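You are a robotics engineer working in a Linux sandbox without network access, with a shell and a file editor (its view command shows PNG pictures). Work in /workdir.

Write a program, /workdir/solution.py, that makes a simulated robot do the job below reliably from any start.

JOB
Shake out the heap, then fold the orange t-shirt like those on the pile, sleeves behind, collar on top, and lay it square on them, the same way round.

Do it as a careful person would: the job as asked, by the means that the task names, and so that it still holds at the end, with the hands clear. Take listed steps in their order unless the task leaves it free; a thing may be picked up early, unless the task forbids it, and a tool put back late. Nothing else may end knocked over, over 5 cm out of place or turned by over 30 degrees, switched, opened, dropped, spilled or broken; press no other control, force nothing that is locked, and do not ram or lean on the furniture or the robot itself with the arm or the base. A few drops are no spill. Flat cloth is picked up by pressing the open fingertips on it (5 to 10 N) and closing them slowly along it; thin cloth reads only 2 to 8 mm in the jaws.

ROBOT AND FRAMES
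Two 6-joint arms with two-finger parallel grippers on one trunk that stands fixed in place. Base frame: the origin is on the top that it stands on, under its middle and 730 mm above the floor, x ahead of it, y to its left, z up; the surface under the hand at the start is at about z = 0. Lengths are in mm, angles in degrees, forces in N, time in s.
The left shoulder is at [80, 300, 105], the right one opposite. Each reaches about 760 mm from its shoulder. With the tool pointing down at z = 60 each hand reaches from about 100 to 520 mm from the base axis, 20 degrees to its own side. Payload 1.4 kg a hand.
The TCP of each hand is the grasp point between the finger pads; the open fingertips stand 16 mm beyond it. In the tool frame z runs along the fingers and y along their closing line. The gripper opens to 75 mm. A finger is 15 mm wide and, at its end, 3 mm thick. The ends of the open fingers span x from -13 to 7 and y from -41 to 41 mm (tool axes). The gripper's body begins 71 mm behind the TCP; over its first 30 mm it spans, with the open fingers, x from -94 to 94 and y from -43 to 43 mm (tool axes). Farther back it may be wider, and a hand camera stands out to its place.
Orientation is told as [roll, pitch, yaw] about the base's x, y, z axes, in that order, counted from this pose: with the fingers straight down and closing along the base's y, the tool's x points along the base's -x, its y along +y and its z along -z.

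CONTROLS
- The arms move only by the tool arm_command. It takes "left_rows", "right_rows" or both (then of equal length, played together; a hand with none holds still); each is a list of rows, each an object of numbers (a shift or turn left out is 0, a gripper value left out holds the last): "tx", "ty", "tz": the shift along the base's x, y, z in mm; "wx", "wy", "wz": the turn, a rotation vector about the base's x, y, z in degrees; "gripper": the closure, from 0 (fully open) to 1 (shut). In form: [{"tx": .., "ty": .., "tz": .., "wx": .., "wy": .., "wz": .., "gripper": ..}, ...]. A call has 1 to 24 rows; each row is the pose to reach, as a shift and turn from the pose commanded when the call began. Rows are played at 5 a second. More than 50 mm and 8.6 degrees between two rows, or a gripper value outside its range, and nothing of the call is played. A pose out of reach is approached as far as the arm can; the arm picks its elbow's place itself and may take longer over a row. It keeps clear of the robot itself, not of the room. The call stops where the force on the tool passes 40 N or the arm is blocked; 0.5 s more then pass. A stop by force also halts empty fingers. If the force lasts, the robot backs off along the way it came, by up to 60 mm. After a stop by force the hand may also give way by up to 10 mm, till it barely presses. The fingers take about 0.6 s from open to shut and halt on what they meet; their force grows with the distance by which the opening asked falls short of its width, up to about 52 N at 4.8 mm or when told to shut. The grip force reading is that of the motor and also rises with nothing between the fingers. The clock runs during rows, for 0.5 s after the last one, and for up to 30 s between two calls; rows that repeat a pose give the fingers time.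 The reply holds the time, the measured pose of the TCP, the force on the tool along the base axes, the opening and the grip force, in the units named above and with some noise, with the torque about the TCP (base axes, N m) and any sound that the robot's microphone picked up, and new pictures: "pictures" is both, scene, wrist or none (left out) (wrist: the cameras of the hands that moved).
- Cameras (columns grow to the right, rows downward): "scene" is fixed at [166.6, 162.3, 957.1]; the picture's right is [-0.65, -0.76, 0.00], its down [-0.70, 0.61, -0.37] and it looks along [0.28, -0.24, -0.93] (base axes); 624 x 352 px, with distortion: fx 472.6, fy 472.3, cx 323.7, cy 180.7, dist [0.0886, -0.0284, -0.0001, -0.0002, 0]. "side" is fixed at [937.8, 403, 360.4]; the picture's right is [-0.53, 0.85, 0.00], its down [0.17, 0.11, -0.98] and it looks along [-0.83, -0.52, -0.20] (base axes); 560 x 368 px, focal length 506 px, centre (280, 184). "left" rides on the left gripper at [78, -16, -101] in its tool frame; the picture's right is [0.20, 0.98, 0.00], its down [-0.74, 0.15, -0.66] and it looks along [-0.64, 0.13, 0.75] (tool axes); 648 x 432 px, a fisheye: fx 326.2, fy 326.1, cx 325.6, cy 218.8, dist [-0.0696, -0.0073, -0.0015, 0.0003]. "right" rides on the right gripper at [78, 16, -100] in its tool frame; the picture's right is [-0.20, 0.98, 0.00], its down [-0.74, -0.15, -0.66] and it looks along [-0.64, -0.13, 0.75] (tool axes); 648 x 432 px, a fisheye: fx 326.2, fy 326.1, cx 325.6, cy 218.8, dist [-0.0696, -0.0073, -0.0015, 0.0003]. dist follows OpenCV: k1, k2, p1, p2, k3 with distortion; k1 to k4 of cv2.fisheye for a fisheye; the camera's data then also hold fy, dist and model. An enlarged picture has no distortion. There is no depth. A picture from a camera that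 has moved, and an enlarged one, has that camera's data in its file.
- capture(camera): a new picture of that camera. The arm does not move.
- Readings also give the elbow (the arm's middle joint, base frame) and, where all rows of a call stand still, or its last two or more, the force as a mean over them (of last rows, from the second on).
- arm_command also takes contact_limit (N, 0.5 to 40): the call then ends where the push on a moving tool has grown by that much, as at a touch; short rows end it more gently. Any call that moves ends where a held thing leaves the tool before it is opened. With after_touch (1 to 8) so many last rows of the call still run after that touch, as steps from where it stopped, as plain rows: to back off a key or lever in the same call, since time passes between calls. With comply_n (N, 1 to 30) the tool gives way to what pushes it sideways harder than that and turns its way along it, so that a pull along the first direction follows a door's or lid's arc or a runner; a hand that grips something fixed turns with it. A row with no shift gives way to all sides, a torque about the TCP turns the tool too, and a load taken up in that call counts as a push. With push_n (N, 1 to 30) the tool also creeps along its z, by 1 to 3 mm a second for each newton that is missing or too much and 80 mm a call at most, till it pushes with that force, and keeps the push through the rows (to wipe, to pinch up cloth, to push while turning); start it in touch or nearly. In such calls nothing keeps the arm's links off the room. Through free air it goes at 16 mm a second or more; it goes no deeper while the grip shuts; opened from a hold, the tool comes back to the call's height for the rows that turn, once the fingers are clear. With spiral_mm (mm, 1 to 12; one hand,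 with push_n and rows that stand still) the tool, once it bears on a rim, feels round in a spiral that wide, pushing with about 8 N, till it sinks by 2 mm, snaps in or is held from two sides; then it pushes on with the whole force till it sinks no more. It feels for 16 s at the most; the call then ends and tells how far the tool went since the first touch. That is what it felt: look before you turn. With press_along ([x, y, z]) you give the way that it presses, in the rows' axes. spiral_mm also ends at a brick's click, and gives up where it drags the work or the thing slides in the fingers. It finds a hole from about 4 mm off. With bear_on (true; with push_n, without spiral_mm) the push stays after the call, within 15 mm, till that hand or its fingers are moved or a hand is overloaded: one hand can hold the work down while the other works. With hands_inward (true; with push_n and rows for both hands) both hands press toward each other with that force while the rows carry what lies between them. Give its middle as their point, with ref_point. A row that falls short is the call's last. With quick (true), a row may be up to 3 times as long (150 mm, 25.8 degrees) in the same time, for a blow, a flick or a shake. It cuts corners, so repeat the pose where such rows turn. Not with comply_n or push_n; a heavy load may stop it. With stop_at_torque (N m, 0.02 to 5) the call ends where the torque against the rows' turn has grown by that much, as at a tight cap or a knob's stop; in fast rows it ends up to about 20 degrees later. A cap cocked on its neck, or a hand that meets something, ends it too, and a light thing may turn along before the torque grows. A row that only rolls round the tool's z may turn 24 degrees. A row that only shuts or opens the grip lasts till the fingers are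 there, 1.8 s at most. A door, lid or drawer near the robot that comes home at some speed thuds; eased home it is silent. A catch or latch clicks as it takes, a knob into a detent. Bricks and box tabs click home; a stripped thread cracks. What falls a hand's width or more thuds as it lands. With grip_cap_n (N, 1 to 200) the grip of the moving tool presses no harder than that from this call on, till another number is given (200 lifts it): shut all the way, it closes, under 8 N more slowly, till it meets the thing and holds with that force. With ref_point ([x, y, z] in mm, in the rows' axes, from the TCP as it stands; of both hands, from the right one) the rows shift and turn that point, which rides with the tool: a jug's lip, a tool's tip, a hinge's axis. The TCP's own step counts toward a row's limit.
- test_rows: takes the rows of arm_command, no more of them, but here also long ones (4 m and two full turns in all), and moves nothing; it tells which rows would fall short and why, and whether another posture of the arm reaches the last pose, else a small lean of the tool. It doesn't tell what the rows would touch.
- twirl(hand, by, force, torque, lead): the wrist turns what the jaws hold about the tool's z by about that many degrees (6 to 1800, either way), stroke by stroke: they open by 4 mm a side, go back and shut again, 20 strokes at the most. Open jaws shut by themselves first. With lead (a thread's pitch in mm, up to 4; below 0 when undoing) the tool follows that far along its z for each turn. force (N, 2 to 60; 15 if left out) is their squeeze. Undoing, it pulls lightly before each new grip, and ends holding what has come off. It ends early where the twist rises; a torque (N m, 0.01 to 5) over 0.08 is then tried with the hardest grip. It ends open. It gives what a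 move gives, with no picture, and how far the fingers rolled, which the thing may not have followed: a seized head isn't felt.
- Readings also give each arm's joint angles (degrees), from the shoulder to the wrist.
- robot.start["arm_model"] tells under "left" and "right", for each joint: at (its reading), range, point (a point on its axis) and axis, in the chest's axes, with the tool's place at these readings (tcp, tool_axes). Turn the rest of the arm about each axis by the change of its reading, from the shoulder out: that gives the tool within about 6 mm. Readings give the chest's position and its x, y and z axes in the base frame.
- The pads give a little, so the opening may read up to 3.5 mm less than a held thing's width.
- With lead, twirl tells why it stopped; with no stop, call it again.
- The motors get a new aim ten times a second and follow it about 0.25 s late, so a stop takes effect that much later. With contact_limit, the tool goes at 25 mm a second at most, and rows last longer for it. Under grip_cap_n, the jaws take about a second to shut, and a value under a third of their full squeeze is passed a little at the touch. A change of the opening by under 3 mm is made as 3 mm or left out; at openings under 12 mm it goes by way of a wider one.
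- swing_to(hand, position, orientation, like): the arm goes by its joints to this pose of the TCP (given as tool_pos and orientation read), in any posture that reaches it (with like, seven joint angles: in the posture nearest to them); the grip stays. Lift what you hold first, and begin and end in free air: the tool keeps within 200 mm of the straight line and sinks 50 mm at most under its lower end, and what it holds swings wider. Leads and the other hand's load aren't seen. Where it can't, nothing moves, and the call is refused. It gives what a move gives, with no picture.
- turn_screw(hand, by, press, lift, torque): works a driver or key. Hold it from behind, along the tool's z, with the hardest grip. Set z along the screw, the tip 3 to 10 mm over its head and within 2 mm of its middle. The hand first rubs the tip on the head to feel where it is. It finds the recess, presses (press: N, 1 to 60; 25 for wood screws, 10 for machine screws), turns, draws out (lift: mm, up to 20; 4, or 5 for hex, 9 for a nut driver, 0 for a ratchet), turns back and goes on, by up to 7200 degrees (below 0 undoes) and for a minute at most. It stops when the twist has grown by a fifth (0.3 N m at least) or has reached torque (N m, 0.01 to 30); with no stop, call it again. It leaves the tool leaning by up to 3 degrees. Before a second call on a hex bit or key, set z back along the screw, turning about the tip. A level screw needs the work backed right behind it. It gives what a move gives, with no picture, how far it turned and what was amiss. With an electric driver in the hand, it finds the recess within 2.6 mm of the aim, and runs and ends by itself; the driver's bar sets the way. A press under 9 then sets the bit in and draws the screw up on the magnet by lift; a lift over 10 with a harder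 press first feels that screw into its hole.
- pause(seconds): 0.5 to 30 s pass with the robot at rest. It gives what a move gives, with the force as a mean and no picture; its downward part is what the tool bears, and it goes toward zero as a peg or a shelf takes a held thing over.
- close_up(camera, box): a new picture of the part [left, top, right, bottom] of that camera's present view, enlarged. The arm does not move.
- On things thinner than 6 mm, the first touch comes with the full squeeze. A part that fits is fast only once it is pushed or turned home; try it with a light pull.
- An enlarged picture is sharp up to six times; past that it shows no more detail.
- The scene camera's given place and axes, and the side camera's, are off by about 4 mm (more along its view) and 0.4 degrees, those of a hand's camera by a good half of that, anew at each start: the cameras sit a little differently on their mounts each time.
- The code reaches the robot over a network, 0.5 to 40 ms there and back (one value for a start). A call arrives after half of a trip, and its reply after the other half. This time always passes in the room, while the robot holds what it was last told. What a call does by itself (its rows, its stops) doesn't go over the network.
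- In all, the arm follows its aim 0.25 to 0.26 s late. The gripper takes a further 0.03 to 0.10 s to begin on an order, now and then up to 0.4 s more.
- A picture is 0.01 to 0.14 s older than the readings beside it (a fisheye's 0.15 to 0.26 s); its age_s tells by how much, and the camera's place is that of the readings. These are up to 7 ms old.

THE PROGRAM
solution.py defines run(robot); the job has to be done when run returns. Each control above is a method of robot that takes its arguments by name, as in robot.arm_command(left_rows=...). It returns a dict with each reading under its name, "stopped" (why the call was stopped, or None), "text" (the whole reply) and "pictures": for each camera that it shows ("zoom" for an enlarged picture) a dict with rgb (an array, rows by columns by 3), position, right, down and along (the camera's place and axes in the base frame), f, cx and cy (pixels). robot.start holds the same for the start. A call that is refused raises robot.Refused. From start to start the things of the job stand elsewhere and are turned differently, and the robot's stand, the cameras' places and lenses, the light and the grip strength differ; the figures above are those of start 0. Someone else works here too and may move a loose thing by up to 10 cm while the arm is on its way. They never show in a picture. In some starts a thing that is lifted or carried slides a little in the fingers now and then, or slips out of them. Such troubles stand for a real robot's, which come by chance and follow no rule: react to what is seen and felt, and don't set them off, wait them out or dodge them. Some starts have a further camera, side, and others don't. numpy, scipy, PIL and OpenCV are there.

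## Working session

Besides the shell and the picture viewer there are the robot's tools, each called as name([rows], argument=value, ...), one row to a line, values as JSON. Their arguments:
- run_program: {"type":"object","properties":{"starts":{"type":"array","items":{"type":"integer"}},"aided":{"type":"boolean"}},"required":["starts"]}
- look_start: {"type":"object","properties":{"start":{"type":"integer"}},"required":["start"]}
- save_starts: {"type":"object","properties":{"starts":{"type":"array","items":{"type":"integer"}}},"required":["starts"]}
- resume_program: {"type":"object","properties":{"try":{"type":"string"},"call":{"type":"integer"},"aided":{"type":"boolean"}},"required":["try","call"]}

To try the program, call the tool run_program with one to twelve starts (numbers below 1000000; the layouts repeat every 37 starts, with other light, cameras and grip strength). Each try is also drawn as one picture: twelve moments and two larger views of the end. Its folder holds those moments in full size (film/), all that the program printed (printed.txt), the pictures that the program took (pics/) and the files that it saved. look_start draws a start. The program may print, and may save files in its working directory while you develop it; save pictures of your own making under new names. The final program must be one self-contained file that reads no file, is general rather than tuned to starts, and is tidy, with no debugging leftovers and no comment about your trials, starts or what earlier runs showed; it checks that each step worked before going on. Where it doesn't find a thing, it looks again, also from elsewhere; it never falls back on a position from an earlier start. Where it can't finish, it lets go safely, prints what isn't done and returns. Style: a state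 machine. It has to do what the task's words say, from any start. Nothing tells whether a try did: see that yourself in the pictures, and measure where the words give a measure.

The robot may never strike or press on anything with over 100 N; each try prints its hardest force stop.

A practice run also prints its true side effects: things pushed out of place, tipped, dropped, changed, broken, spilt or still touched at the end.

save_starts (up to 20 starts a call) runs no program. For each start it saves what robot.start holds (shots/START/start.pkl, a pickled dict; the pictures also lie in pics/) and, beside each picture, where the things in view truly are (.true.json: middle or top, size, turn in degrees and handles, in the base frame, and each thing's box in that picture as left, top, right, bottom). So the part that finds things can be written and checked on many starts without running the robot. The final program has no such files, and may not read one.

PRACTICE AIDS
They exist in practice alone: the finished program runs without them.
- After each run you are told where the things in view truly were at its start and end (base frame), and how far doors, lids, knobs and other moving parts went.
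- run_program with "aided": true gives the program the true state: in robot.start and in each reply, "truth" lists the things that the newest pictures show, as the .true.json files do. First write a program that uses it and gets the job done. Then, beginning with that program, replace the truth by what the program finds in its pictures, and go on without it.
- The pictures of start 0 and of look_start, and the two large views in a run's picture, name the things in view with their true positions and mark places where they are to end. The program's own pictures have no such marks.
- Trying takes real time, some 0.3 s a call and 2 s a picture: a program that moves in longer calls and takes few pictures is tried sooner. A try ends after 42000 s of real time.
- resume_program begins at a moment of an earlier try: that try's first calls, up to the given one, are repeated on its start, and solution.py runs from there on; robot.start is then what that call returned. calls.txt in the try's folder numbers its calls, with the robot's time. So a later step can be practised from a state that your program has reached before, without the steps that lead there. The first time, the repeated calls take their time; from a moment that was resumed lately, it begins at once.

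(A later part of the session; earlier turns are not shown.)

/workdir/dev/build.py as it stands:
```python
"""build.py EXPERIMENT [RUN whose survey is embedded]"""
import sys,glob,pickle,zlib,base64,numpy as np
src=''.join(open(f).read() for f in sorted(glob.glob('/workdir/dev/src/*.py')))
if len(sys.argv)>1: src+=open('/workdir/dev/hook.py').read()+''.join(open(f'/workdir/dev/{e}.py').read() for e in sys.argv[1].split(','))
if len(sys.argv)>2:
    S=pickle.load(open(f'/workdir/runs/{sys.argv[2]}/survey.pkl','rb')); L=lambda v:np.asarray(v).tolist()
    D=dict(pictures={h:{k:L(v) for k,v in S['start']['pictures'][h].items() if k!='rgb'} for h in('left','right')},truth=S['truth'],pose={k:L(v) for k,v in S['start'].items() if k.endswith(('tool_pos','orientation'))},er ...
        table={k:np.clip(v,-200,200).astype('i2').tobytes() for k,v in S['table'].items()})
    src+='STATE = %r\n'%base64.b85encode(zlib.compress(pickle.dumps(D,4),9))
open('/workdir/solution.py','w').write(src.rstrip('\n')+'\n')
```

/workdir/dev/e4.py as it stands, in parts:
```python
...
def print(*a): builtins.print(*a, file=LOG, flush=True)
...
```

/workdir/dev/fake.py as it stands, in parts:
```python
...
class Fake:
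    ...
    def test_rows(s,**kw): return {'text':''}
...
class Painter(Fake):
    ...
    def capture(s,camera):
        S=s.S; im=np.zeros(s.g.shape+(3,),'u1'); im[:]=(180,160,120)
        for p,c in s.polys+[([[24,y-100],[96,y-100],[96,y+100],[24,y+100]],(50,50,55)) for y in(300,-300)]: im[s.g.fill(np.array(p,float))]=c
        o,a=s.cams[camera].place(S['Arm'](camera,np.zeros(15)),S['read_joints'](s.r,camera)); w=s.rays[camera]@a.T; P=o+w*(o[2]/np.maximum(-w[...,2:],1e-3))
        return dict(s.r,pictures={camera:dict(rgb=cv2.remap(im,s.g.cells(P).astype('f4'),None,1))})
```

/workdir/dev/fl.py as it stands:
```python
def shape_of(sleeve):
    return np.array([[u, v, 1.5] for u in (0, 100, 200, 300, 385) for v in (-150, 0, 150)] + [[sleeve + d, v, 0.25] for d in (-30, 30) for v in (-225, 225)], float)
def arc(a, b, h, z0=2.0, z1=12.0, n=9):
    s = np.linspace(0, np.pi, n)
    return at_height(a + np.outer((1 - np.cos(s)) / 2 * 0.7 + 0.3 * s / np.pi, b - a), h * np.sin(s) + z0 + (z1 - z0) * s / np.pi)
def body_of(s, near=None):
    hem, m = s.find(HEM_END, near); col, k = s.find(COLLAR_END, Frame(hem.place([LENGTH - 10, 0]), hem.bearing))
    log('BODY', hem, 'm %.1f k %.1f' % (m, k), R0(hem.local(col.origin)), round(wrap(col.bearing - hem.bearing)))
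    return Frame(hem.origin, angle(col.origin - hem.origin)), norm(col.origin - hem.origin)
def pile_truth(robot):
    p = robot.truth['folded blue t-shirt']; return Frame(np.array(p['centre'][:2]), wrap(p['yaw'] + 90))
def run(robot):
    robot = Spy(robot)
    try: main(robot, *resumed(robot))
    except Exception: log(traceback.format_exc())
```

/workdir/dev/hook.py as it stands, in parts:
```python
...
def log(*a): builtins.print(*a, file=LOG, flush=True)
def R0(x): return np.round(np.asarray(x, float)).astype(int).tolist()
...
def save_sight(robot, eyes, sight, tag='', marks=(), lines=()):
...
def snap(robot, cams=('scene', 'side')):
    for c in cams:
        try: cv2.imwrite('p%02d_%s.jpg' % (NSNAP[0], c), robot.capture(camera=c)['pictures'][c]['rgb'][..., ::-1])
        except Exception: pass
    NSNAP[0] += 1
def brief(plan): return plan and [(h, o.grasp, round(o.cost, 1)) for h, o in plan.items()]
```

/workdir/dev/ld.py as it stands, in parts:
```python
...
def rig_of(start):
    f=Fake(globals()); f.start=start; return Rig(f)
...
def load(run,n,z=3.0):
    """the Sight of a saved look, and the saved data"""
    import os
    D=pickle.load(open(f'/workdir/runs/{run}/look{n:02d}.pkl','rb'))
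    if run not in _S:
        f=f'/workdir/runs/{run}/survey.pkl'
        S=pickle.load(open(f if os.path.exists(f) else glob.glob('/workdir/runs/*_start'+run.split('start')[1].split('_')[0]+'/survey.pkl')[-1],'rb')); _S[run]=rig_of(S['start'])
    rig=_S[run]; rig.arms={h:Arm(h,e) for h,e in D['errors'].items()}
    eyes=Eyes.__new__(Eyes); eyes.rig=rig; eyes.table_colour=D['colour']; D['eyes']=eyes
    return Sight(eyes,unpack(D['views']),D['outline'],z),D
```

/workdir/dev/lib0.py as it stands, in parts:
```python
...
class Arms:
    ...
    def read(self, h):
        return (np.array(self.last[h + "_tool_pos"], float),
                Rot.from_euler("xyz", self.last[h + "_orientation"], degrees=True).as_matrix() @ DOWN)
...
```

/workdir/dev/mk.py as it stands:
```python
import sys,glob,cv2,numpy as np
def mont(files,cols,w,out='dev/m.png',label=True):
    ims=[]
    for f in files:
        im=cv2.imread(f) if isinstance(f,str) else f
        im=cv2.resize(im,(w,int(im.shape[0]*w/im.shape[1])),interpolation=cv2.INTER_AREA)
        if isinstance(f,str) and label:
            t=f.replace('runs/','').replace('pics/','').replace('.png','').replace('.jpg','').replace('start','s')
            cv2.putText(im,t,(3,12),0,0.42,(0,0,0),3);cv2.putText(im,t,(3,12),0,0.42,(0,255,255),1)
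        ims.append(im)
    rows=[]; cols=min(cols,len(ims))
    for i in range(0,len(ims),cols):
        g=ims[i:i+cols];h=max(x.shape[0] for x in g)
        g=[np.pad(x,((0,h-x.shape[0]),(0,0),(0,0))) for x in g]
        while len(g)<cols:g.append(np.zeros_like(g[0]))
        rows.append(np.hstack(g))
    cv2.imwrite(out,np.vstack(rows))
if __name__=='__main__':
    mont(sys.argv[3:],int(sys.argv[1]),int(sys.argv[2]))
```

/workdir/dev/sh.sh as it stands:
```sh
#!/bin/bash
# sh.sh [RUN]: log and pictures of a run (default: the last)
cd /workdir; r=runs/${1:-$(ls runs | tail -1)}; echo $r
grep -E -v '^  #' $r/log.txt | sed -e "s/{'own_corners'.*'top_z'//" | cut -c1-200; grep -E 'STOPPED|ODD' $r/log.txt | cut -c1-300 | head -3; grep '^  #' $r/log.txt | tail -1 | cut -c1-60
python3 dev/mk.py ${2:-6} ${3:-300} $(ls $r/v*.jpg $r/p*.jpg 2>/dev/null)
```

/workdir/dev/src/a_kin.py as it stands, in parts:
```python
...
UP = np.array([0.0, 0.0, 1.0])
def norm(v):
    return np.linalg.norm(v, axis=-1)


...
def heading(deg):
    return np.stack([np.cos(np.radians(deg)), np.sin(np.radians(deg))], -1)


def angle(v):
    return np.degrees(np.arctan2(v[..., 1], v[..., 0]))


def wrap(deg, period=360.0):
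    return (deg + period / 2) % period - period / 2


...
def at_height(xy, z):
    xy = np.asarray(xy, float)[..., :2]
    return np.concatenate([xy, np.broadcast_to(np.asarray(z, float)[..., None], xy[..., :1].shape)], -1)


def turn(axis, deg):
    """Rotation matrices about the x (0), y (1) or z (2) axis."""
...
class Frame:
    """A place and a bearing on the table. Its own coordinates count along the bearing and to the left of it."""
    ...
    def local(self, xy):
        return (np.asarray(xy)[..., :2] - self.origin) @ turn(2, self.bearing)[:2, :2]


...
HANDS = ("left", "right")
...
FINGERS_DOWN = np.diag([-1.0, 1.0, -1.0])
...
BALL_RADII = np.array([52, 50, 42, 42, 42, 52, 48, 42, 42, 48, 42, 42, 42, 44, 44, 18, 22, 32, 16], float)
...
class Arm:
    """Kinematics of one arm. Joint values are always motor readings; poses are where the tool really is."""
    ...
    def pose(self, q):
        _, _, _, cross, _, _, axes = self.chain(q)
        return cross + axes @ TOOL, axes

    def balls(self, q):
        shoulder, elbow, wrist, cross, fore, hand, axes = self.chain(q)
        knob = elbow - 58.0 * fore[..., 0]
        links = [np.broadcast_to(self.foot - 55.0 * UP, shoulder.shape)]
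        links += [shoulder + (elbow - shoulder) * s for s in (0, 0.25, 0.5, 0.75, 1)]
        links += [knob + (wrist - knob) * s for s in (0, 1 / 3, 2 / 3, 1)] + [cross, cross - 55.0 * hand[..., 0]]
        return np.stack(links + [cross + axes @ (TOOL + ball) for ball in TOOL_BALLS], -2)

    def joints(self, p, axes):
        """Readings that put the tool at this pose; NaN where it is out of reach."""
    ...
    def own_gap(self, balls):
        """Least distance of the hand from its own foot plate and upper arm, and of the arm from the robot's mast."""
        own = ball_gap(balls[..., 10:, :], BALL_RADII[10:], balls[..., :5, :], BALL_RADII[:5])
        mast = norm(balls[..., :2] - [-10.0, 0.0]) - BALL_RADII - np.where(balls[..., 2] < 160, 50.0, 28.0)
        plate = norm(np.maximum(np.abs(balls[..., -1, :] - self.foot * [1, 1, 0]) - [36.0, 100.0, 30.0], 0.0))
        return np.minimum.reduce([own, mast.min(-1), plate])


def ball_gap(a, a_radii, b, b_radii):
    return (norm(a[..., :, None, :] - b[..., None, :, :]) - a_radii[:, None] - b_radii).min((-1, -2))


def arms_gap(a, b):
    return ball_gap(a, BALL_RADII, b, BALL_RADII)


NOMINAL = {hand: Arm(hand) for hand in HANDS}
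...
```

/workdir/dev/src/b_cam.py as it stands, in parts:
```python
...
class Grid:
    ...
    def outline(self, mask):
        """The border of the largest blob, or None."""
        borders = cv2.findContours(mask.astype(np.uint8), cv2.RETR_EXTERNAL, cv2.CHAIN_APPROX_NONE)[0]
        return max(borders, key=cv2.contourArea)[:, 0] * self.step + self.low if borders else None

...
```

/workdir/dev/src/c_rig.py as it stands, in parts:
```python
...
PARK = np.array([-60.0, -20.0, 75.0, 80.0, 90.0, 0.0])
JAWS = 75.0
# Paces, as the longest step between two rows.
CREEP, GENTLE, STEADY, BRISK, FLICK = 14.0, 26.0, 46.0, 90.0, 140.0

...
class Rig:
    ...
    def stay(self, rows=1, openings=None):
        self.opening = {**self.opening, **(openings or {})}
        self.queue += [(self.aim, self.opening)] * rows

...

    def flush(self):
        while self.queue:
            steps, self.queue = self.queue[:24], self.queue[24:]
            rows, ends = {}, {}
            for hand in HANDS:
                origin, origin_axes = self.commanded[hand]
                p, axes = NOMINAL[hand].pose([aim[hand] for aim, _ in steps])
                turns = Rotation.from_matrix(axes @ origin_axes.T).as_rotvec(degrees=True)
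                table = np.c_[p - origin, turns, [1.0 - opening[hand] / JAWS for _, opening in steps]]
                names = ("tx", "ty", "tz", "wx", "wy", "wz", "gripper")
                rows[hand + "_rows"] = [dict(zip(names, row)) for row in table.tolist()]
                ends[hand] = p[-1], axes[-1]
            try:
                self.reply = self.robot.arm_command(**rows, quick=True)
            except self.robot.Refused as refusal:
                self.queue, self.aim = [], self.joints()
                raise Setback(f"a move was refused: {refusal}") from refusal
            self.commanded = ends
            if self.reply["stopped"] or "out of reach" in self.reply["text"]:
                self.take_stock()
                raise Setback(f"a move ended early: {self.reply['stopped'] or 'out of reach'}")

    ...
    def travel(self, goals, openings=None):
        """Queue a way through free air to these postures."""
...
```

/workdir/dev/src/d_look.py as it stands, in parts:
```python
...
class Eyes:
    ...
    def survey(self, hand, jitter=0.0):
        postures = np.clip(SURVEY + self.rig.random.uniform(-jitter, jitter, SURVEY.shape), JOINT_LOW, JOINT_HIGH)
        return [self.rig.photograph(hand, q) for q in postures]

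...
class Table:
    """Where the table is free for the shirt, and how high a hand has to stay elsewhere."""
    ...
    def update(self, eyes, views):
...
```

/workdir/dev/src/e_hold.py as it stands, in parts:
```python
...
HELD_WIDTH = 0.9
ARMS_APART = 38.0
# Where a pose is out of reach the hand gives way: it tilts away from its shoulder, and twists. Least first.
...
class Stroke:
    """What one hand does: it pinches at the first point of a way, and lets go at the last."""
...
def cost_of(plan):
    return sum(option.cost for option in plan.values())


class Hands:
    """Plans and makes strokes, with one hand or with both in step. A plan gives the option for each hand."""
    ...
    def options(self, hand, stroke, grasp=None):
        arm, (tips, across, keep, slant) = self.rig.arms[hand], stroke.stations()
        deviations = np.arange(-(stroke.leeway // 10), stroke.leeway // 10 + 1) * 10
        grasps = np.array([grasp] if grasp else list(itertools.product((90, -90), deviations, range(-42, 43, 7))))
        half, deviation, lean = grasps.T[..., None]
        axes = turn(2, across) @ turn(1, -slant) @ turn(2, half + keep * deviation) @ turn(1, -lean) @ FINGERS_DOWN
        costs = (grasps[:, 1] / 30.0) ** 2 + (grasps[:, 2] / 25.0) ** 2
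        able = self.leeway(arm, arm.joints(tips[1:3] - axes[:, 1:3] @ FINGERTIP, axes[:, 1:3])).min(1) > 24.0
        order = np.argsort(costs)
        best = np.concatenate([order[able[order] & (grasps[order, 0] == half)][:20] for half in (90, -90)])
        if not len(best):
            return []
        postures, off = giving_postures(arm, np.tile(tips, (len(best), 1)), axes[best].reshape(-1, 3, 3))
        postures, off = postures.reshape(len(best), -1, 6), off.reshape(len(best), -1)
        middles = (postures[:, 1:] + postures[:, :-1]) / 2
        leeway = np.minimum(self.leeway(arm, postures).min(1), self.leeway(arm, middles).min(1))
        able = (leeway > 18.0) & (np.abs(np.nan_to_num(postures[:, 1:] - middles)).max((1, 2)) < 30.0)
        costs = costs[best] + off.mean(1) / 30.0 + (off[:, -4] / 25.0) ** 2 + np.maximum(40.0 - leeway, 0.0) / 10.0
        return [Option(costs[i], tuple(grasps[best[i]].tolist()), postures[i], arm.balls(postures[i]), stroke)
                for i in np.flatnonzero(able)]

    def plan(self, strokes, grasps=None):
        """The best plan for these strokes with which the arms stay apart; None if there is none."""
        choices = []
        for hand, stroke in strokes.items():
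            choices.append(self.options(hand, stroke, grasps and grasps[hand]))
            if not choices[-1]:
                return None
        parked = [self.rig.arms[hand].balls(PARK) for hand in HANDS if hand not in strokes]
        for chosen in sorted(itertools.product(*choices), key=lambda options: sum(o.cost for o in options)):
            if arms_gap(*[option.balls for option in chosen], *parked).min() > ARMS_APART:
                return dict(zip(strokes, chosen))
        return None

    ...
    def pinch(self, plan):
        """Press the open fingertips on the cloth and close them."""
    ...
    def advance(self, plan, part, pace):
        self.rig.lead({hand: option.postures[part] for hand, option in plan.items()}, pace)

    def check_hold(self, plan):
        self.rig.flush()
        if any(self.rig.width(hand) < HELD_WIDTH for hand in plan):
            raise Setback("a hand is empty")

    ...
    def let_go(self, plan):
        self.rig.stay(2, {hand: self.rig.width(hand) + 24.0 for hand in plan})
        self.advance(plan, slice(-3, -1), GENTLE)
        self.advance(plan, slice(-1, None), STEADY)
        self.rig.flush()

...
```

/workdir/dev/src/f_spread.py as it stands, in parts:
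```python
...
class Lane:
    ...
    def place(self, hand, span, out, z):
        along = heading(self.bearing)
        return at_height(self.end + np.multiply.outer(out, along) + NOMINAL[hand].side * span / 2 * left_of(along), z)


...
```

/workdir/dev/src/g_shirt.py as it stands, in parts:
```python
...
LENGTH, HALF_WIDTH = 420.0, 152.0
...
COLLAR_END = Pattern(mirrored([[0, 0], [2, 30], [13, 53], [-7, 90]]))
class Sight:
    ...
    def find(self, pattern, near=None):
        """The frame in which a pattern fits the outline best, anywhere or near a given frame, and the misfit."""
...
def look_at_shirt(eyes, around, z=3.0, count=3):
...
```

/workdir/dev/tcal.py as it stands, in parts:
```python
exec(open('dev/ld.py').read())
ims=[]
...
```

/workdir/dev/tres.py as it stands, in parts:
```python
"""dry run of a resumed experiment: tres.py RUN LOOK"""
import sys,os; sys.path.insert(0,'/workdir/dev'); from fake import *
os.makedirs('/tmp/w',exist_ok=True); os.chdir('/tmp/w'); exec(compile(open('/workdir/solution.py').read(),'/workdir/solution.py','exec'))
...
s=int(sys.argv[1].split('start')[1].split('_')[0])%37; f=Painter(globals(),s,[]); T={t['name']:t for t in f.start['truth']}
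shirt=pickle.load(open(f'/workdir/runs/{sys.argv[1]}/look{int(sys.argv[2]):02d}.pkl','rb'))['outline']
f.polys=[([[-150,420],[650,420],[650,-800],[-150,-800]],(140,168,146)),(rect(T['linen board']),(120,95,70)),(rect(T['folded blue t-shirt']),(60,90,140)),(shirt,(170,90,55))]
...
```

```bash
cd /workdir; dev/sh.sh
```

```text
runs/013_start31
(Lane(end=array([ 180., -180.]), bearing=16.0, run=450.0), [('left', (-90.0, -10.0, 7.0), 0.9), ('right', (90.0, -20.0, 14.0), 3.5)])
LOOK 0 hem call 6 area 121988 : 30, 'lies_open': 0.84}
BODY Frame(origin=array([ 155.6, -188.1]), bearing=20.643169007069474) m 3.3 k 2.2 [404, 25] 1
pull [('left', (90.0, 0.0, 0.0), 0.0)]
LOOK 1 pull call 18 area 131684 : 32, 'lies_open': 0.91}
pull [('right', (90.0, 0.0, 0.0), 0.1)]
LOOK 2 pull call 29 area 131780 : 33, 'lies_open': 0.9}
BODY Frame(origin=array([ 155.6, -165.6]), bearing=17.64270496786483) m 4.9 k 2.0 [397, 15] -2
hem [('left', (90.0, 10.0, -28.0), 1.7)]
LOOK 3 hem call 39 area 132012 : 27, 'lies_open': 0.91}
sleeve [('left', (-90.0, 10.0, -28.0), 2.3)]
LOOK 4 sleeve call 49 area 123032 : 29, 'lies_open': 0.84}
any [('right', (90.0, 0.0, 0.0), 0.0)]
LOOK 5 any call 60 area 111812 : 32, 'lies_open': 0.77}
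hem [('right', (-90.0, 0.0, -7.0), 1.8)]
LOOK 6 hem call 70 area 110204 : 31, 'lies_open': 0.76}
sleeve [('right', (-90.0, 0.0, 0.0), 0.1)]
LOOK 7 sleeve call 80 area 94704 : 33, 'lies_open': 0.67}
LOOK 8 end call 90 area 81684 : 37, 'lies_open': 0.57}
  #89 t=401.4 (+4.2, 18 rows, real 780) l [179, 510, 341] F[
```

View /workdir/dev/m.png

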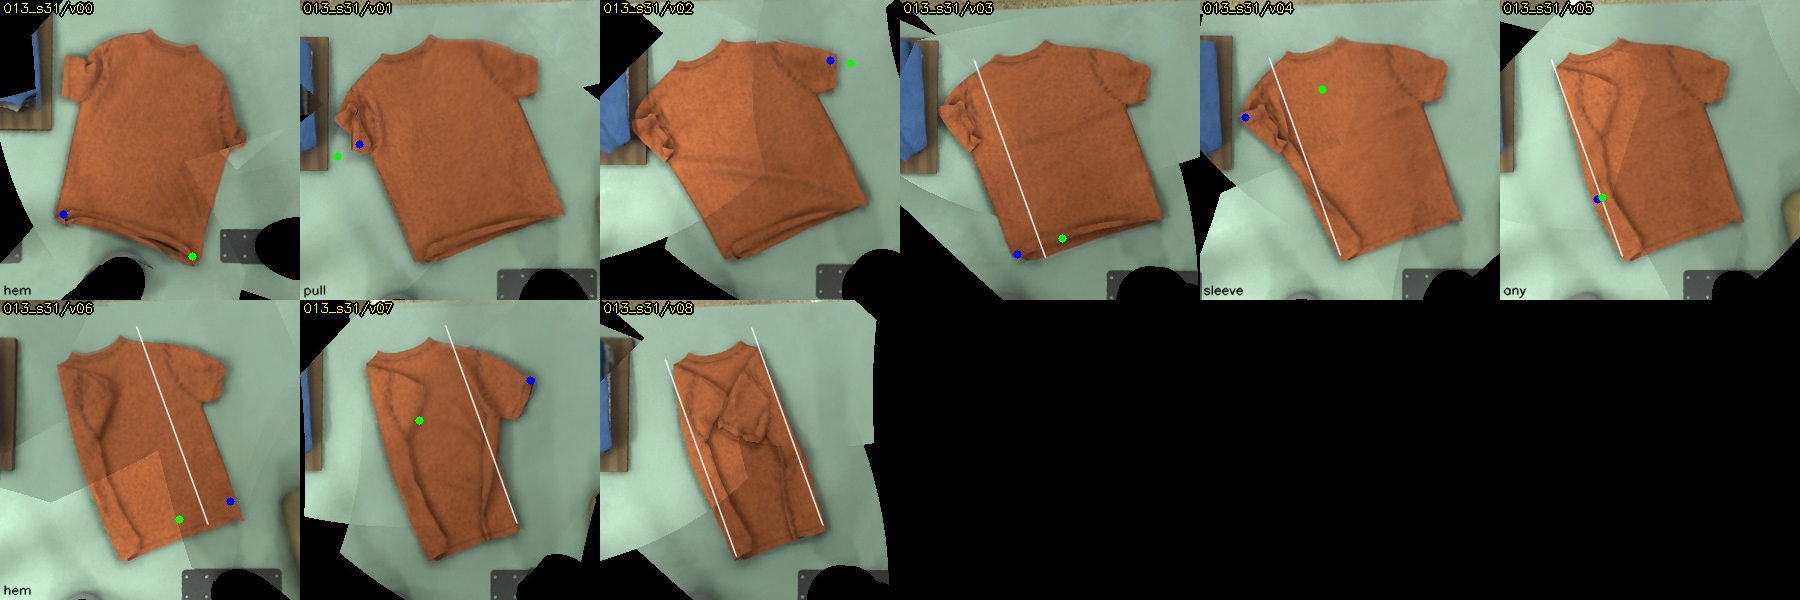

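```bash
cd /workdir; cat >> dev/fl.py <<'E'
def strip_of(s, guess):
    col, k = s.find(COLLAR_END, Frame(guess.place([LENGTH - 15, 0]), guess.bearing)); f = Frame(col.origin, guess.bearing)
    for _ in range(2):
        u, v = f.local(s.points).T; f = Frame(col.origin, angle(s.points[(u > -200) & (u < -60)].mean(0) - s.points[(u < -200) & (u > -360)].mean(0)))
    u, v = f.local(s.points).T; f = Frame(f.place([np.percentile(u, 1) - 4, v.mean()]), f.bearing)
    log('STRIP', f, R0(f.local(col.origin)), k); return f, f.local(col.origin)[0]
def end_at(s, f, v, way):
    L = f.local(s.outline); sel = abs(L[:, 1] - v) < 4; return s.outline[sel][(way * L[sel, 0]).argmax()]
def both(hands, strokes):
    plans = [p for p in (hands.plan(dict(zip(HANDS, strokes[::o]))) for o in (1, -1)) if p]
    return min(plans, key=cost_of) if plans else None
def box(f, a, b): return f.place([[a, b], [a, -b], [-a, -b], [-a, b]])
def final(robot, eyes, pile):
    s = look_at_shirt(eyes, box(pile, 130, 110), 62.); save_sight(robot, eyes, s, 'final', lines=[box(pile, 114.5, 94.5)[[0, 1, 2, 3, 0]]]); snap(robot)
    for i, v in enumerate(s.views[:2]): cv2.imwrite('p9%d.jpg' % i, v.rgb[..., ::-1])
    return s
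def carry_snap(robot, hands, plan, cuts, pace):
    hands.pinch(plan)
    for a, b in zip([3] + cuts, cuts + [-3]):
        hands.advance(plan, slice(a, b), pace); hands.check_hold(plan); snap(robot, ('side',))
    hands.let_go(plan)
E
cat > dev/f2.py <<'E'
def main(robot, rig, eyes, table, hands):
    g = Frame(np.array([155., -165.]), 18.); s = look_at_shirt(eyes, g.place([[0, 100], [0, -100], [420, 100], [420, -100]]), 6.); f, length = strip_of(s, g); ax = heading(f.bearing)
    sts = []
    for v in (62, -62):
        a = end_at(s, f, v, -1) + 8 * ax; b = f.place([length - 22, v])
        sts.append(Stroke(arc(a, b, 0.42 * norm(b - a), z1=28.), f.bearing, 30., slant=np.linspace(20, -25, 9), opening=40., keep=np.linspace(1, 0, 9), wipe=at_height(25 * ax, 0.)))
    plan = both(hands, sts); log(brief(plan)); save_sight(robot, eyes, s, 'cross', [st.way[0] for st in sts])
    carry_snap(robot, hands, plan, [7], GENTLE * 1.4)
    s = look_at_shirt(eyes, f.place([[190, 100], [190, -100], [420, 100], [420, -100]]), 12.); pile = pile_truth(robot); pile = Frame(pile.origin, wrap(pile.bearing + 180))
    sts = []
    for v in (65, -65):
        a = end_at(s, f, v, 1) - 12 * ax; sh = np.linspace(0, 1, 5)[1:, None]
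        lift = at_height(a - 170 * sh * ax, 4 + 290 * sh[:, 0] ** 0.8); sh = np.linspace(1, 0, 6)
        lay = at_height(pile.place(np.c_[-95 + 215 * sh, 0 * sh + v]), 68 + 200 * sh); over = np.linspace(lift[-1], lay[0] + 30 * UP, 4)[1:]
        way = np.vstack([at_height(a, 4.), lift, over, lay])
        sts.append(Stroke(way, np.r_[[f.bearing] * 5, np.linspace(f.bearing, pile.bearing, 3), [pile.bearing] * 6], 30., slant=np.r_[[0] * 5, [30] * 9], opening=60., keep=np.r_[np.linspace(1, 0, 5), [0] * 9], wipe=at_height(-25 * heading(pile.bearing), 5.)))
    plan = both(hands, sts); log(brief(plan)); save_sight(robot, eyes, s, 'carry', [st.way[0] for st in sts])
    carry_snap(robot, hands, plan, [5, 10, 13], GENTLE * 1.4); final(robot, eyes, pile)
E
python3 dev/build.py fl,f2 010_start31; python3 dev/tres.py 013_start31 8
```

```text
STRIP Frame(origin=array([ 147.8, -192.8]), bearing=24.476344087584106) [375, -13] 3.2225783432791757
None
Traceback (most recent call last):
  File "/workdir/solution.py", line 1040, in run
    try: main(robot, *resumed(robot))
         ~~~~^^^^^^^^^^^^^^^^^^^^^^^^
  File "/workdir/solution.py", line 1070, in main
    carry_snap(robot, hands, plan, [7], GENTLE * 1.4)
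    ~~~~~~~~~~^^^^^^^^^^^^^^^^^^^^^^^^^^^^^^^^^^^^^^^
  File "/workdir/solution.py", line 1059, in carry_snap
    hands.pinch(plan)
    ~~~~~~~~~~~^^^^^^
  File "/workdir/solution.py", line 708, in pinch
    self.rig.travel({**dict.fromkeys(HANDS, PARK), **{h: o.postures[0] for h, o in plan.items()}},
                                                                                   ^^^^^^^^^^
AttributeError: 'NoneType' object has no attribute 'items'
```

```bash
cd /workdir; cat > dev/g1.py <<'E'
def main(robot, rig, eyes, table, hands):
    rig.travel({h: np.array([0., 10, 75, 70, 90, 0]) for h in HANDS}); rig.stay(2); rig.flush(); R = np.random.default_rng(1); out = []
    def sample(h, p):
        axes = turn(2, R.uniform(0, 360)) @ turn(1, R.uniform(0, 50)) @ turn(2, R.uniform(0, 360)) @ FINGERS_DOWN
        return NOMINAL[h].joints(p, axes)
    def test(qs, kind):
        ways = {h: np.linspace(rig.aim[h], qs.get(h, rig.aim[h]), 13)[1:] for h in HANDS}; B = {h: NOMINAL[h].balls(ways[h]) for h in HANDS}
        g = np.minimum.reduce([arms_gap(*B.values())] + [NOMINAL[h].own_gap(B[h]) for h in HANDS])
        if not -15 < g[-1] < 50 or g[:-1].min() < g[-1] + 5: return 0
        rows = {}
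        for h in qs:
            p, a = NOMINAL[h].pose(ways[h]); o, oa = rig.commanded[h]
            rows[h + '_rows'] = [dict(zip(("tx", "ty", "tz", "wx", "wy", "wz"), r)) for r in np.c_[p - o, Rotation.from_matrix(a @ oa.T).as_rotvec(degrees=True)].tolist()]
        out.append((kind, {h: w.tolist() for h, w in ways.items()}, robot.test_rows(**rows)['text'])); return 1
    for kind, N in (('hands', 300), ('cross', 200), ('self', 300)):
        n = 0; t0 = time.time()
        while n < N and time.time() - t0 < 200:
            if kind == 'hands':
                c = R.uniform([120, -280, 20], [550, 280, 200]); d = at_height(heading(R.uniform(50, 130)) * R.uniform(45, 120), 0.); qs = dict(left=sample('left', c + d), right=sample('right', c - d))
            elif kind == 'cross':
                qs = dict(left=sample('left', R.uniform([100, -280, 20], [260, -120, 150])), right=PARK if R.random() < .4 else sample('right', R.uniform([160, -450, 20], [300, -300, 150])))
            else:
                qs = dict(left=sample('left', R.uniform([-280, -60, 20], [230, 400, 250])))
            if not np.isnan(list(qs.values())).any(): n += test(qs, kind)
        log(kind, n, time.time() - t0)
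    pickle.dump(out, open('tests.pkl', 'wb'))
E
python3 dev/build.py fl,g1 010_start31
```

```text
(no output)
```

resume_program(try="010_start31", call=107)

```text
start 31: the program ran to its end; ended at 199 s after 801 calls; force stops 0; side effects: none; picture: runs/014_start31/film.png
truly, at the start (base frame, mm): orange t-shirt middle [390.0, -182.0, 32.0], its own corners (two of the hem, then the upper outer ends) [[380.0, -226.0, 2.0], [375.0, -163.0, 1.0], [370.0, -85.0, 1.0], [453.0, -205.0, 1.0]], the middle of its top edge [374.0, -152.0, 51.0], 20% lying open; folded blue t-shirt middle [430.0, 248.0, 39.0], turned 91.0 degrees; folded white t-shirt middle [431.0, 258.0, 18.0], turned 88.0 degrees; linen board middle [431.0, 253.0, 4.0], turned 89.0 degrees; small wash basket middle [139.0, -550.0, 33.0], turned 103.0 degrees
truly, at the end (base frame, mm): orange t-shirt middle [276.0, -58.0, 6.0], its own corners (two of the hem, then the upper outer ends) [[20.0, -146.0, 5.0], [114.0, 112.0, 13.0], [435.0, 97.0, 3.0], [281.0, -188.0, 1.0]], the middle of its top edge [469.0, -107.0, 2.0], 84% lying open; folded blue t-shirt middle [430.0, 248.0, 39.0], turned 91.0 degrees; folded white t-shirt middle [431.0, 258.0, 18.0], turned 88.0 degrees; linen board middle [431.0, 253.0, 4.0], turned 89.0 degrees; small wash basket middle [139.0, -550.0, 33.0], turned 103.0 degrees
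```

```bash
cd /workdir; cat runs/014_start31/log.txt | cut -c1-200; cat > dev/t.py <<'E'
exec(open('dev/ld.py').read())
import re,collections
O=pickle.load(open('runs/014_start31/tests.pkl','rb'))
c=collections.Counter((k,re.sub(r'[-\d.]+','#',t)[:170]) for k,w,t in O)
for k,v in c.most_common(16): print(v,k)
E
python3 dev/t.py
```

```text
  #1 t=171.7 (+3.3, 12 rows, real 2) l [424, 304, 213] F[-1, -1, 1] w0.0 r [428, -299, 210] F[2, 0, 2] w0.0  
hands 300 34.68913531303406
cross 200 23.039664030075073
self 300 28.286492824554443
264 ('hands', 'every row is in reach')
247 ('self', 'every row is in reach')
163 ('cross', 'every row is in reach')
21 ('self', "left hand would fall short: row # (row #: the arm would meet the robot's body; short by # mm and # degrees; no clear posture reaches the last pose from here; it does with")
11 ('cross', 'left hand would fall short: row # (row #: joint # at its end (# is at the shoulder); short by # mm and # degrees; another posture of the arm reaches the last pose)')
11 ('self', "left hand would fall short: row # (row #: the arm would meet the robot's body; short by # mm and # degrees; no clear posture reaches the last pose from here)")
10 ('cross', 'left hand would fall short: row # (row #: the arm would meet the other arm; short by # mm and # degrees; no clear posture reaches the last pose from here; it does with th')
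6 ('hands', 'right hand would fall short: row # (row #: joint # at its end (# is at the shoulder); short by # mm and # degrees; another posture of the arm reaches the last pose)')
5 ('hands', 'left hand would fall short: row # (row #: the arm would meet the other arm; short by # mm and # degrees; another posture of the arm reaches the last pose)')
5 ('self', 'left hand would fall short: row # (row #: joint # at its end (# is at the shoulder); short by # mm and # degrees; another posture of the arm reaches the last pose)')
5 ('self', "left hand would fall short: row #, # (row #: the arm would meet the robot's body; short by # mm and # degrees; no clear posture reaches the last pose from here)")
4 ('hands', "left hand would fall short: row # (row #: the arm would meet the robot's body; short by # mm and # degrees; no clear posture reaches the last pose from here; it does with")
4 ('hands', 'left hand would fall short: row # (row #: joint # at its end (# is at the shoulder); short by # mm and # degrees; another posture of the arm reaches the last pose)')
4 ('hands', 'left hand would fall short: row # (row #: the arm would meet the other arm; short by # mm and # degrees; another posture of the arm reaches the last pose)\nright hand woul')
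4 ('cross', 'left hand would fall short: row # (row #: the arm would meet the other arm; short by # mm and # degrees; another posture of the arm reaches the last pose)')
3 ('self', "left hand would fall short: row #, # (row #: the arm would meet the robot's body; short by # mm and # degrees; no clear posture reaches the last pose from here; it does w")
```

```bash
cd /workdir; cat > dev/t.py <<'E'
exec(open('dev/ld.py').read())
import re,collections
O=pickle.load(open('runs/014_start31/tests.pkl','rb'))
A=collections.defaultdict(lambda:[[],[]]); M=[];J=[]
def grp(i): return 'base' if i<2 else 'upper' if i<6 else 'fore' if i<10 else 'wrist' if i<13 else 'rail' if i<15 else 'cam' if i<17 else 'fing'
for k,w,t in O:
    B={h:NOMINAL[h].balls(np.array(w[h][-1])) for h in HANDS}
    d=norm(B['left'][:,None]-B['right'])-BALL_RADII[:,None]-BALL_RADII; i,j=np.unravel_index(d.argmin(),d.shape)
    if 'at its end' in t: h=t.split()[0]; r=int(re.findall(r'row (\d+)',t)[0]); J.append((re.findall(r'joint (\d)',t)[0],r,R0(w[h][r-1])))
    if d.min()<50 and ('other arm' in t or t.startswith('every')): A[tuple(sorted((grp(i),grp(j))))]['other arm' in t].append(round(d.min()))
    if "body" in t or t.startswith('every'):
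      for h in ([t.split()[0]] if 'body' in t else ['left']):
        b=B[h]; o=norm(b[10:,None]-b[:5])-BALL_RADII[10:,None]-BALL_RADII[:5]; m=norm(b[:,:2]-[-10,0])-BALL_RADII; pl=norm(np.maximum(np.abs(b[-1]-NOMINAL[h].foot*[1,1,0])-[36,100,30],0))
        if o.min()<m.min()-40: A[('own',grp(10+o.min(1).argmin()),grp(o.min(0).argmin()))]['body' in t].append(round(o.min())) 
        else: A[('mast',grp(m.argmin()),int(b[m.argmin(),2]//100))]['body' in t].append(round(m.min()))
        if pl<30: A[('plate',)]['body' in t].append(round(pl))
for k,(ok,bad) in sorted(A.items()): print(k,len(ok),'ok',sorted(ok)[:5],'bad',sorted(bad)[-7:])
print(J[:14])
E
python3 dev/t.py
```

```text
('base', 'cam') 4 ok [29, 35, 39, 40] bad [-14]
('base', 'fing') 10 ok [22, 28, 29, 30, 36] bad []
('base', 'rail') 10 ok [-11, 8, 11, 20, 23] bad [-11, -9, 7]
('cam', 'cam') 10 ok [-2, 0, 15, 17, 23] bad []
('cam', 'fing') 6 ok [-13, -11, 5, 13, 28] bad []
('cam', 'fore') 0 ok [] bad [-10]
('cam', 'rail') 66 ok [-14, -9, -8, -8, -8] bad [22]
('cam', 'upper') 10 ok [-7, -6, 2, 5, 8] bad [-1, 5]
('cam', 'wrist') 25 ok [-13, -10, -5, 2, 3] bad [-11, -8, 4, 7]
('fing', 'rail') 6 ok [-7, 21, 32, 39, 42] bad []
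('fore', 'wrist') 2 ok [16, 41] bad [-15]
('mast', 'base', 0) 2 ok [256, 256] bad []
('mast', 'base', 1) 1 ok [255] bad []
('mast', 'cam', 0) 4 ok [65, 71, 93, 150] bad []
('mast', 'cam', 1) 45 ok [15, 21, 26, 36, 43] bad [42]
('mast', 'cam', 2) 25 ok [19, 22, 22, 25, 38] bad []
('mast', 'cam', 3) 3 ok [31, 117, 167] bad []
('mast', 'fing', 0) 6 ok [40, 57, 72, 79, 88] bad [53]
('mast', 'fing', 1) 3 ok [25, 73, 74] bad []
('mast', 'fing', 2) 1 ok [26] bad []
('mast', 'fore', 1) 1 ok [40] bad []
('mast', 'fore', 2) 20 ok [18, 22, 28, 29, 33] bad [27, 55]
('mast', 'fore', 3) 133 ok [14, 20, 21, 24, 27] bad []
('mast', 'fore', 4) 3 ok [57, 77, 120] bad []
('mast', 'rail', 1) 20 ok [21, 32, 44, 44, 46] bad [39, 45, 47]
('mast', 'rail', 2) 23 ok [17, 18, 24, 29, 44] bad []
('mast', 'rail', 3) 3 ok [33, 57, 61] bad []
('mast', 'upper', 1) 3 ok [226, 239, 252] bad []
('mast', 'upper', 2) 47 ok [68, 73, 76, 77, 79] bad []
('mast', 'upper', 3) 35 ok [133, 141, 145, 157, 162] bad []
('mast', 'wrist', 1) 3 ok [40, 45, 55] bad []
('mast', 'wrist', 2) 18 ok [27, 27, 29, 35, 36] bad []
('mast', 'wrist', 3) 3 ok [28, 34, 75] bad []
('own', 'cam', 'base') 31 ok [-9, -6, 1, 3, 13] bad [-11, -10, -9, -1, 3, 15, 36]
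('own', 'cam', 'upper') 97 ok [-13, -11, -9, -9, -5] bad [-4, -4, -3, -3, 3, 10, 22]
('own', 'fing', 'base') 33 ok [-4, -3, 1, 1, 3] bad [-9, -7, 0, 2, 7, 27, 29]
('own', 'rail', 'base') 77 ok [-14, -7, -6, -2, -2] bad [-4, -3, 1, 2, 5, 12, 12]
('own', 'rail', 'upper') 25 ok [77, 99, 103, 118, 135] bad []
('own', 'wrist', 'base') 1 ok [157] bad []
('own', 'wrist', 'upper') 8 ok [171, 184, 188, 192, 197] bad []
('plate',) 3 ok [24, 25, 29] bad [15, 18, 19, 24, 25, 25, 28]
('rail', 'rail') 58 ok [-11, -7, -7, -4, -4] bad []
('rail', 'upper') 21 ok [-1, 6, 7, 7, 9] bad [-10, -7]
('rail', 'wrist') 21 ok [-11, -10, -2, 3, 4] bad [-9]
('upper', 'wrist') 39 ok [-3, -1, 3, 4, 4] bad [-10, -9, -8, -5, -2, 23]
('wrist', 'wrist') 24 ok [-6, -6, -4, -4, -3] bad [-12, -10, -10, -5, -4, -1, -1]
[('6', 11, [85, -21, 124, 74, 90, -96]), ('6', 12, [94, -27, 131, 50, 107, -105]), ('6', 12, [80, 37, 77, 71, 101, -108]), ('6', 12, [76, -14, 136, 73, 111, -109]), ('6', 12, [82, 32, 93, 38, 124, -106]), ('4', 12, [90, 42, 78, 76, 136, -95]), ('6', 12, [85, -16, 110, 77, 100, -113]), ('6', 12, [83, 17, 98, 51, 87, -102]), ('4', 12, [90, 44, 60, 61, 134, -109]), ('4', 12, [79, 7, 114, 29, 54, -114]), ('4', 12, [82, 35, 60, 79, 97, -105]), ('6', 12, [83, 26, 104, 42, 128, -103]), ('6', 12, [87, 42, 69, 68, 90, -103]), ('4', 12, [84, 38, 74, 54, 77, -106])]
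```

```bash
cd /workdir; python3 - <<'E'
p='dev/src/a_kin.py'; s=open(p).read()
s=s.replace("    return ball_gap(a, BALL_RADII, b, BALL_RADII)","    radii = BALL_RADII + 18.0 * (np.arange(len(BALL_RADII)) < 5)\n    return ball_gap(a, radii, b, radii)")
s=s.replace("mast.min(-1), plate])","mast.min(-1), plate - 14.0])"); open(p,'w').write(s)
p='dev/src/e_hold.py'; s=open(p).read()
s=s.replace("ARMS_APART = 38.0","ARMS_APART = 14.0")
s=s.replace("deviations = np.arange(-(stroke.leeway // 10), stroke.leeway // 10 + 1) * 10","deviations = np.arange(-(stroke.leeway // 15), stroke.leeway // 15 + 1) * 15")
s=s.replace('''        order = np.argsort(costs)
        best = np.concatenate([order[able[order] & (grasps[order, 0] == half)][:20] for half in (90, -90)])
''','''        best = np.flatnonzero(able)[np.argsort(costs[able])[:90]]
''')
s=s.replace('''            if arms_gap(*[option.balls for option in chosen], *parked).min() > ARMS_APART:
''','''            parts = (slice(2, 3), slice(-4, -3), slice(None))
            if all(arms_gap(*[o.balls[part] for o in chosen], *parked).min() > ARMS_APART for part in parts):
''')
open(p,'w').write(s)
p='dev/src/c_rig.py'; s=open(p).read()
a=s.index("    def flush(self):"); b=s.index("            try:\n                self.reply = self.robot.arm_command")
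s=s[:a]+'''    def rows(self, hand, steps):
        """These steps as a table of shifts, turns and closures from the pose commanded last."""
        origin, origin_axes = self.commanded[hand]
        p, axes = NOMINAL[hand].pose([aim[hand] for aim, _ in steps])
        turns = Rotation.from_matrix(axes @ origin_axes.T).as_rotvec(degrees=True)
        return np.c_[p - origin, turns, [1.0 - opening[hand] / JAWS for _, opening in steps]]

    def flush(self):
        while self.queue:
            tables = {hand: self.rows(hand, self.queue[:24]) for hand in HANDS}
            # A call stays short of a half turn, where the rotation vector jumps.
            count = min(np.cumprod(norm(table[:, 3:6]) < 160.0).sum() for table in tables.values())
            rows = {h + "_rows": [dict(zip(ROW_NAMES, row)) for row in tables[h][:count].tolist()] for h in HANDS}
            ends = {hand: NOMINAL[hand].pose(self.queue[count - 1][0][hand]) for hand in HANDS}
            self.queue = self.queue[count:]
'''+s[b:]
s=s.replace("JAWS = 75.0\n",'JAWS = 75.0\nROW_NAMES = ("tx", "ty", "tz", "wx", "wy", "wz", "gripper")\n')
open(p,'w').write(s)
p='dev/fake.py'; s=open(p).read()
s=s.replace("S['Arm'](camera,np.zeros(15))","S['Arm'](camera,getattr(s,'errors',{}).get(camera,np.zeros(15)))"); open(p,'w').write(s)
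p='dev/tres.py'; s=open(p).read()
s=s.replace("shirt=pickle","D=pickle").replace("'rb'))['outline']","'rb')); shirt=D['outline']; f.errors=D['errors']"); open(p,'w').write(s)
E
python3 dev/build.py fl,f2 010_start31; time python3 dev/tres.py 013_start31 8
```

```text
STRIP Frame(origin=array([ 152. , -173.1]), bearing=22.66789581112347) [394, -18] 1.7488420606524542
None
Traceback (most recent call last):
  File "/workdir/solution.py", line 1045, in run
    try: main(robot, *resumed(robot))
         ~~~~^^^^^^^^^^^^^^^^^^^^^^^^
  File "/workdir/solution.py", line 1075, in main
    carry_snap(robot, hands, plan, [7], GENTLE * 1.4)
    ~~~~~~~~~~^^^^^^^^^^^^^^^^^^^^^^^^^^^^^^^^^^^^^^^
  File "/workdir/solution.py", line 1064, in carry_snap
    hands.pinch(plan)
    ~~~~~~~~~~~^^^^^^
  File "/workdir/solution.py", line 713, in pinch
    self.rig.travel({**dict.fromkeys(HANDS, PARK), **{h: o.postures[0] for h, o in plan.items()}},
                                                                                   ^^^^^^^^^^
AttributeError: 'NoneType' object has no attribute 'items'



real	0m1.162s
user	0m1.316s
sys	0m0.212s
```

```bash
cd /workdir; cat >> dev/ld.py <<'E'
def hands_of(run):
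    S=pickle.load(open(f'/workdir/runs/{run}/survey.pkl','rb'))
    rig=rig_of(S['start']); rig.arms={h:Arm(h,e) for h,e in S['errors'].items()}; tb=Table(); tb.__dict__.update(S['table']); return Hands(rig,tb)
E
cat > dev/t.py <<'E'
exec(open('dev/ld.py').read()); exec(open('dev/fl.py').read())
hands=hands_of('010_start31')
for sl in (20,0):
  print('slant',sl)
  for x in (150,180,210,240):
    row=[]
    for y in (-100,-140,-175,-220,-260,-300):
        f=Frame(np.array([x,y]),20.); sts=[]
        for v in (62,-62):
            a=f.place([8,v]); b=f.place([380,v]); sts.append(Stroke(arc(a, b, 0.42 * norm(b - a), z1=28.), f.bearing, 30., slant=np.linspace(sl, -25, 9), opening=40., keep=np.linspace(1, 0, 9)))
        p=hands.plan(dict(zip(HANDS,sts))); row.append(f"{[len(hands.options(h,s)) for h,s in zip(HANDS,sts)]}{p and round(cost_of(p),1)}")
    print(x,row)
E
time python3 dev/t.py
```

```text
slant 20
150 ['[0, 11]None', '[0, 1]None', '[0, 0]None', '[0, 0]None', '[2, 0]None', '[1, 0]None']
180 ['[18, 23]6.9', '[10, 16]6.8', '[9, 5]None', '[4, 0]None', '[9, 0]None', '[6, 0]None']
210 ['[21, 35]7.5', '[11, 25]10.5', '[5, 21]None', '[0, 15]None', '[17, 4]11.7', '[11, 0]None']
240 ['[15, 58]10.1', '[5, 35]None', '[0, 28]None', '[0, 24]None', '[15, 11]9.8', '[0, 5]None']
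slant 0
150 ['[29, 65]3.9', '[18, 38]4.7', '[12, 12]5.5', '[15, 0]None', '[22, 0]None', '[15, 0]None']
180 ['[27, 86]5.1', '[19, 84]5.6', '[10, 49]8.1', '[9, 24]5.0', '[25, 5]6.6', '[16, 2]None']
210 ['[22, 90]6.8', '[14, 90]8.1', '[5, 90]11.9', '[0, 66]None', '[22, 42]6.7', '[15, 29]8.5']
240 ['[15, 89]10.0', '[6, 90]13.0', '[0, 90]None', '[0, 90]None', '[15, 70]6.6', '[0, 50]None']
real	0m3.738s
user	0m3.864s
sys	0m0.059s
```

```bash
cd /workdir; sed -i 's/slant=np.linspace(20, -25, 9), opening=40., keep/slant=np.linspace(0, -25, 9), opening=40., keep/' dev/f2.py; python3 dev/build.py fl,f2 010_start31; time python3 dev/tres.py 013_start31 8
```

```text
STRIP Frame(origin=array([ 152. , -173.1]), bearing=22.66789581112347) [394, -18] 1.7488420606524542
[('left', (-90.0, -15.0, 14.0), 1.1), ('right', (-90.0, 30.0, -28.0), 4.2)]
[('left', (-90.0, -15.0, 14.0), 0.7), ('right', (90.0, -15.0, 21.0), 1.3)]


real	0m3.006s
user	0m4.050s
sys	0m0.236s
```

resume_program(try="013_start31", call=197, aided=true)

```text
start 31: the program ran to its end; ended at 477 s after 41 calls; force stops 0; side effects: none; picture: runs/015_start31/film.png
truly, at the start (base frame, mm): orange t-shirt middle [390.0, -182.0, 32.0], its own corners (two of the hem, then the upper outer ends) [[380.0, -226.0, 2.0], [375.0, -163.0, 1.0], [370.0, -85.0, 1.0], [453.0, -205.0, 1.0]], the middle of its top edge [374.0, -152.0, 51.0], 20% lying open; folded blue t-shirt middle [430.0, 248.0, 39.0], turned 91.0 degrees; folded white t-shirt middle [431.0, 258.0, 18.0], turned 88.0 degrees; linen board middle [431.0, 253.0, 4.0], turned 89.0 degrees; small wash basket middle [139.0, -550.0, 33.0], turned 103.0 degrees
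truly, at the end (base frame, mm): orange t-shirt middle [425.0, 272.0, 69.0], its own corners (two of the hem, then the upper outer ends) [[326.0, 205.0, 84.0], [315.0, 308.0, 70.0], [377.0, 276.0, 76.0], [438.0, 286.0, 64.0]], the middle of its top edge [396.0, 344.0, 82.0], 28% lying open; folded blue t-shirt middle [430.0, 248.0, 39.0], turned 91.0 degrees; folded white t-shirt middle [431.0, 258.0, 18.0], turned 88.0 degrees; linen board middle [431.0, 253.0, 4.0], turned 89.0 degrees; small wash basket middle [139.0, -550.0, 33.0], turned 103.0 degrees
```

```bash
cd /workdir; dev/sh.sh "" 4 480
```

```text
runs/015_start31
STRIP Frame(origin=array([ 145.7, -170.9]), bearing=21.154757653868682) [396, -13] 1.9602795439241154
[('left', (-90.0, -15.0, 14.0), 1.1), ('right', (-90.0, 30.0, -28.0), 4.7)]
LOOK 0 cross call 8 area 80028 : 37, 'lies_open': 0.57}
[('left', (-90.0, 0.0, 14.0), 0.5), ('right', (90.0, -15.0, 35.0), 2.5)]
LOOK 1 carry call 21 area 38544 : 47, 'lies_open': 0.29}
LOOK 2 final call 39 area 39048 : 114, 'lies_open': 0.28}
  #38 t=476.9 (+2.3, 9 rows, real 353) l [556, 307, 285] F[-
```

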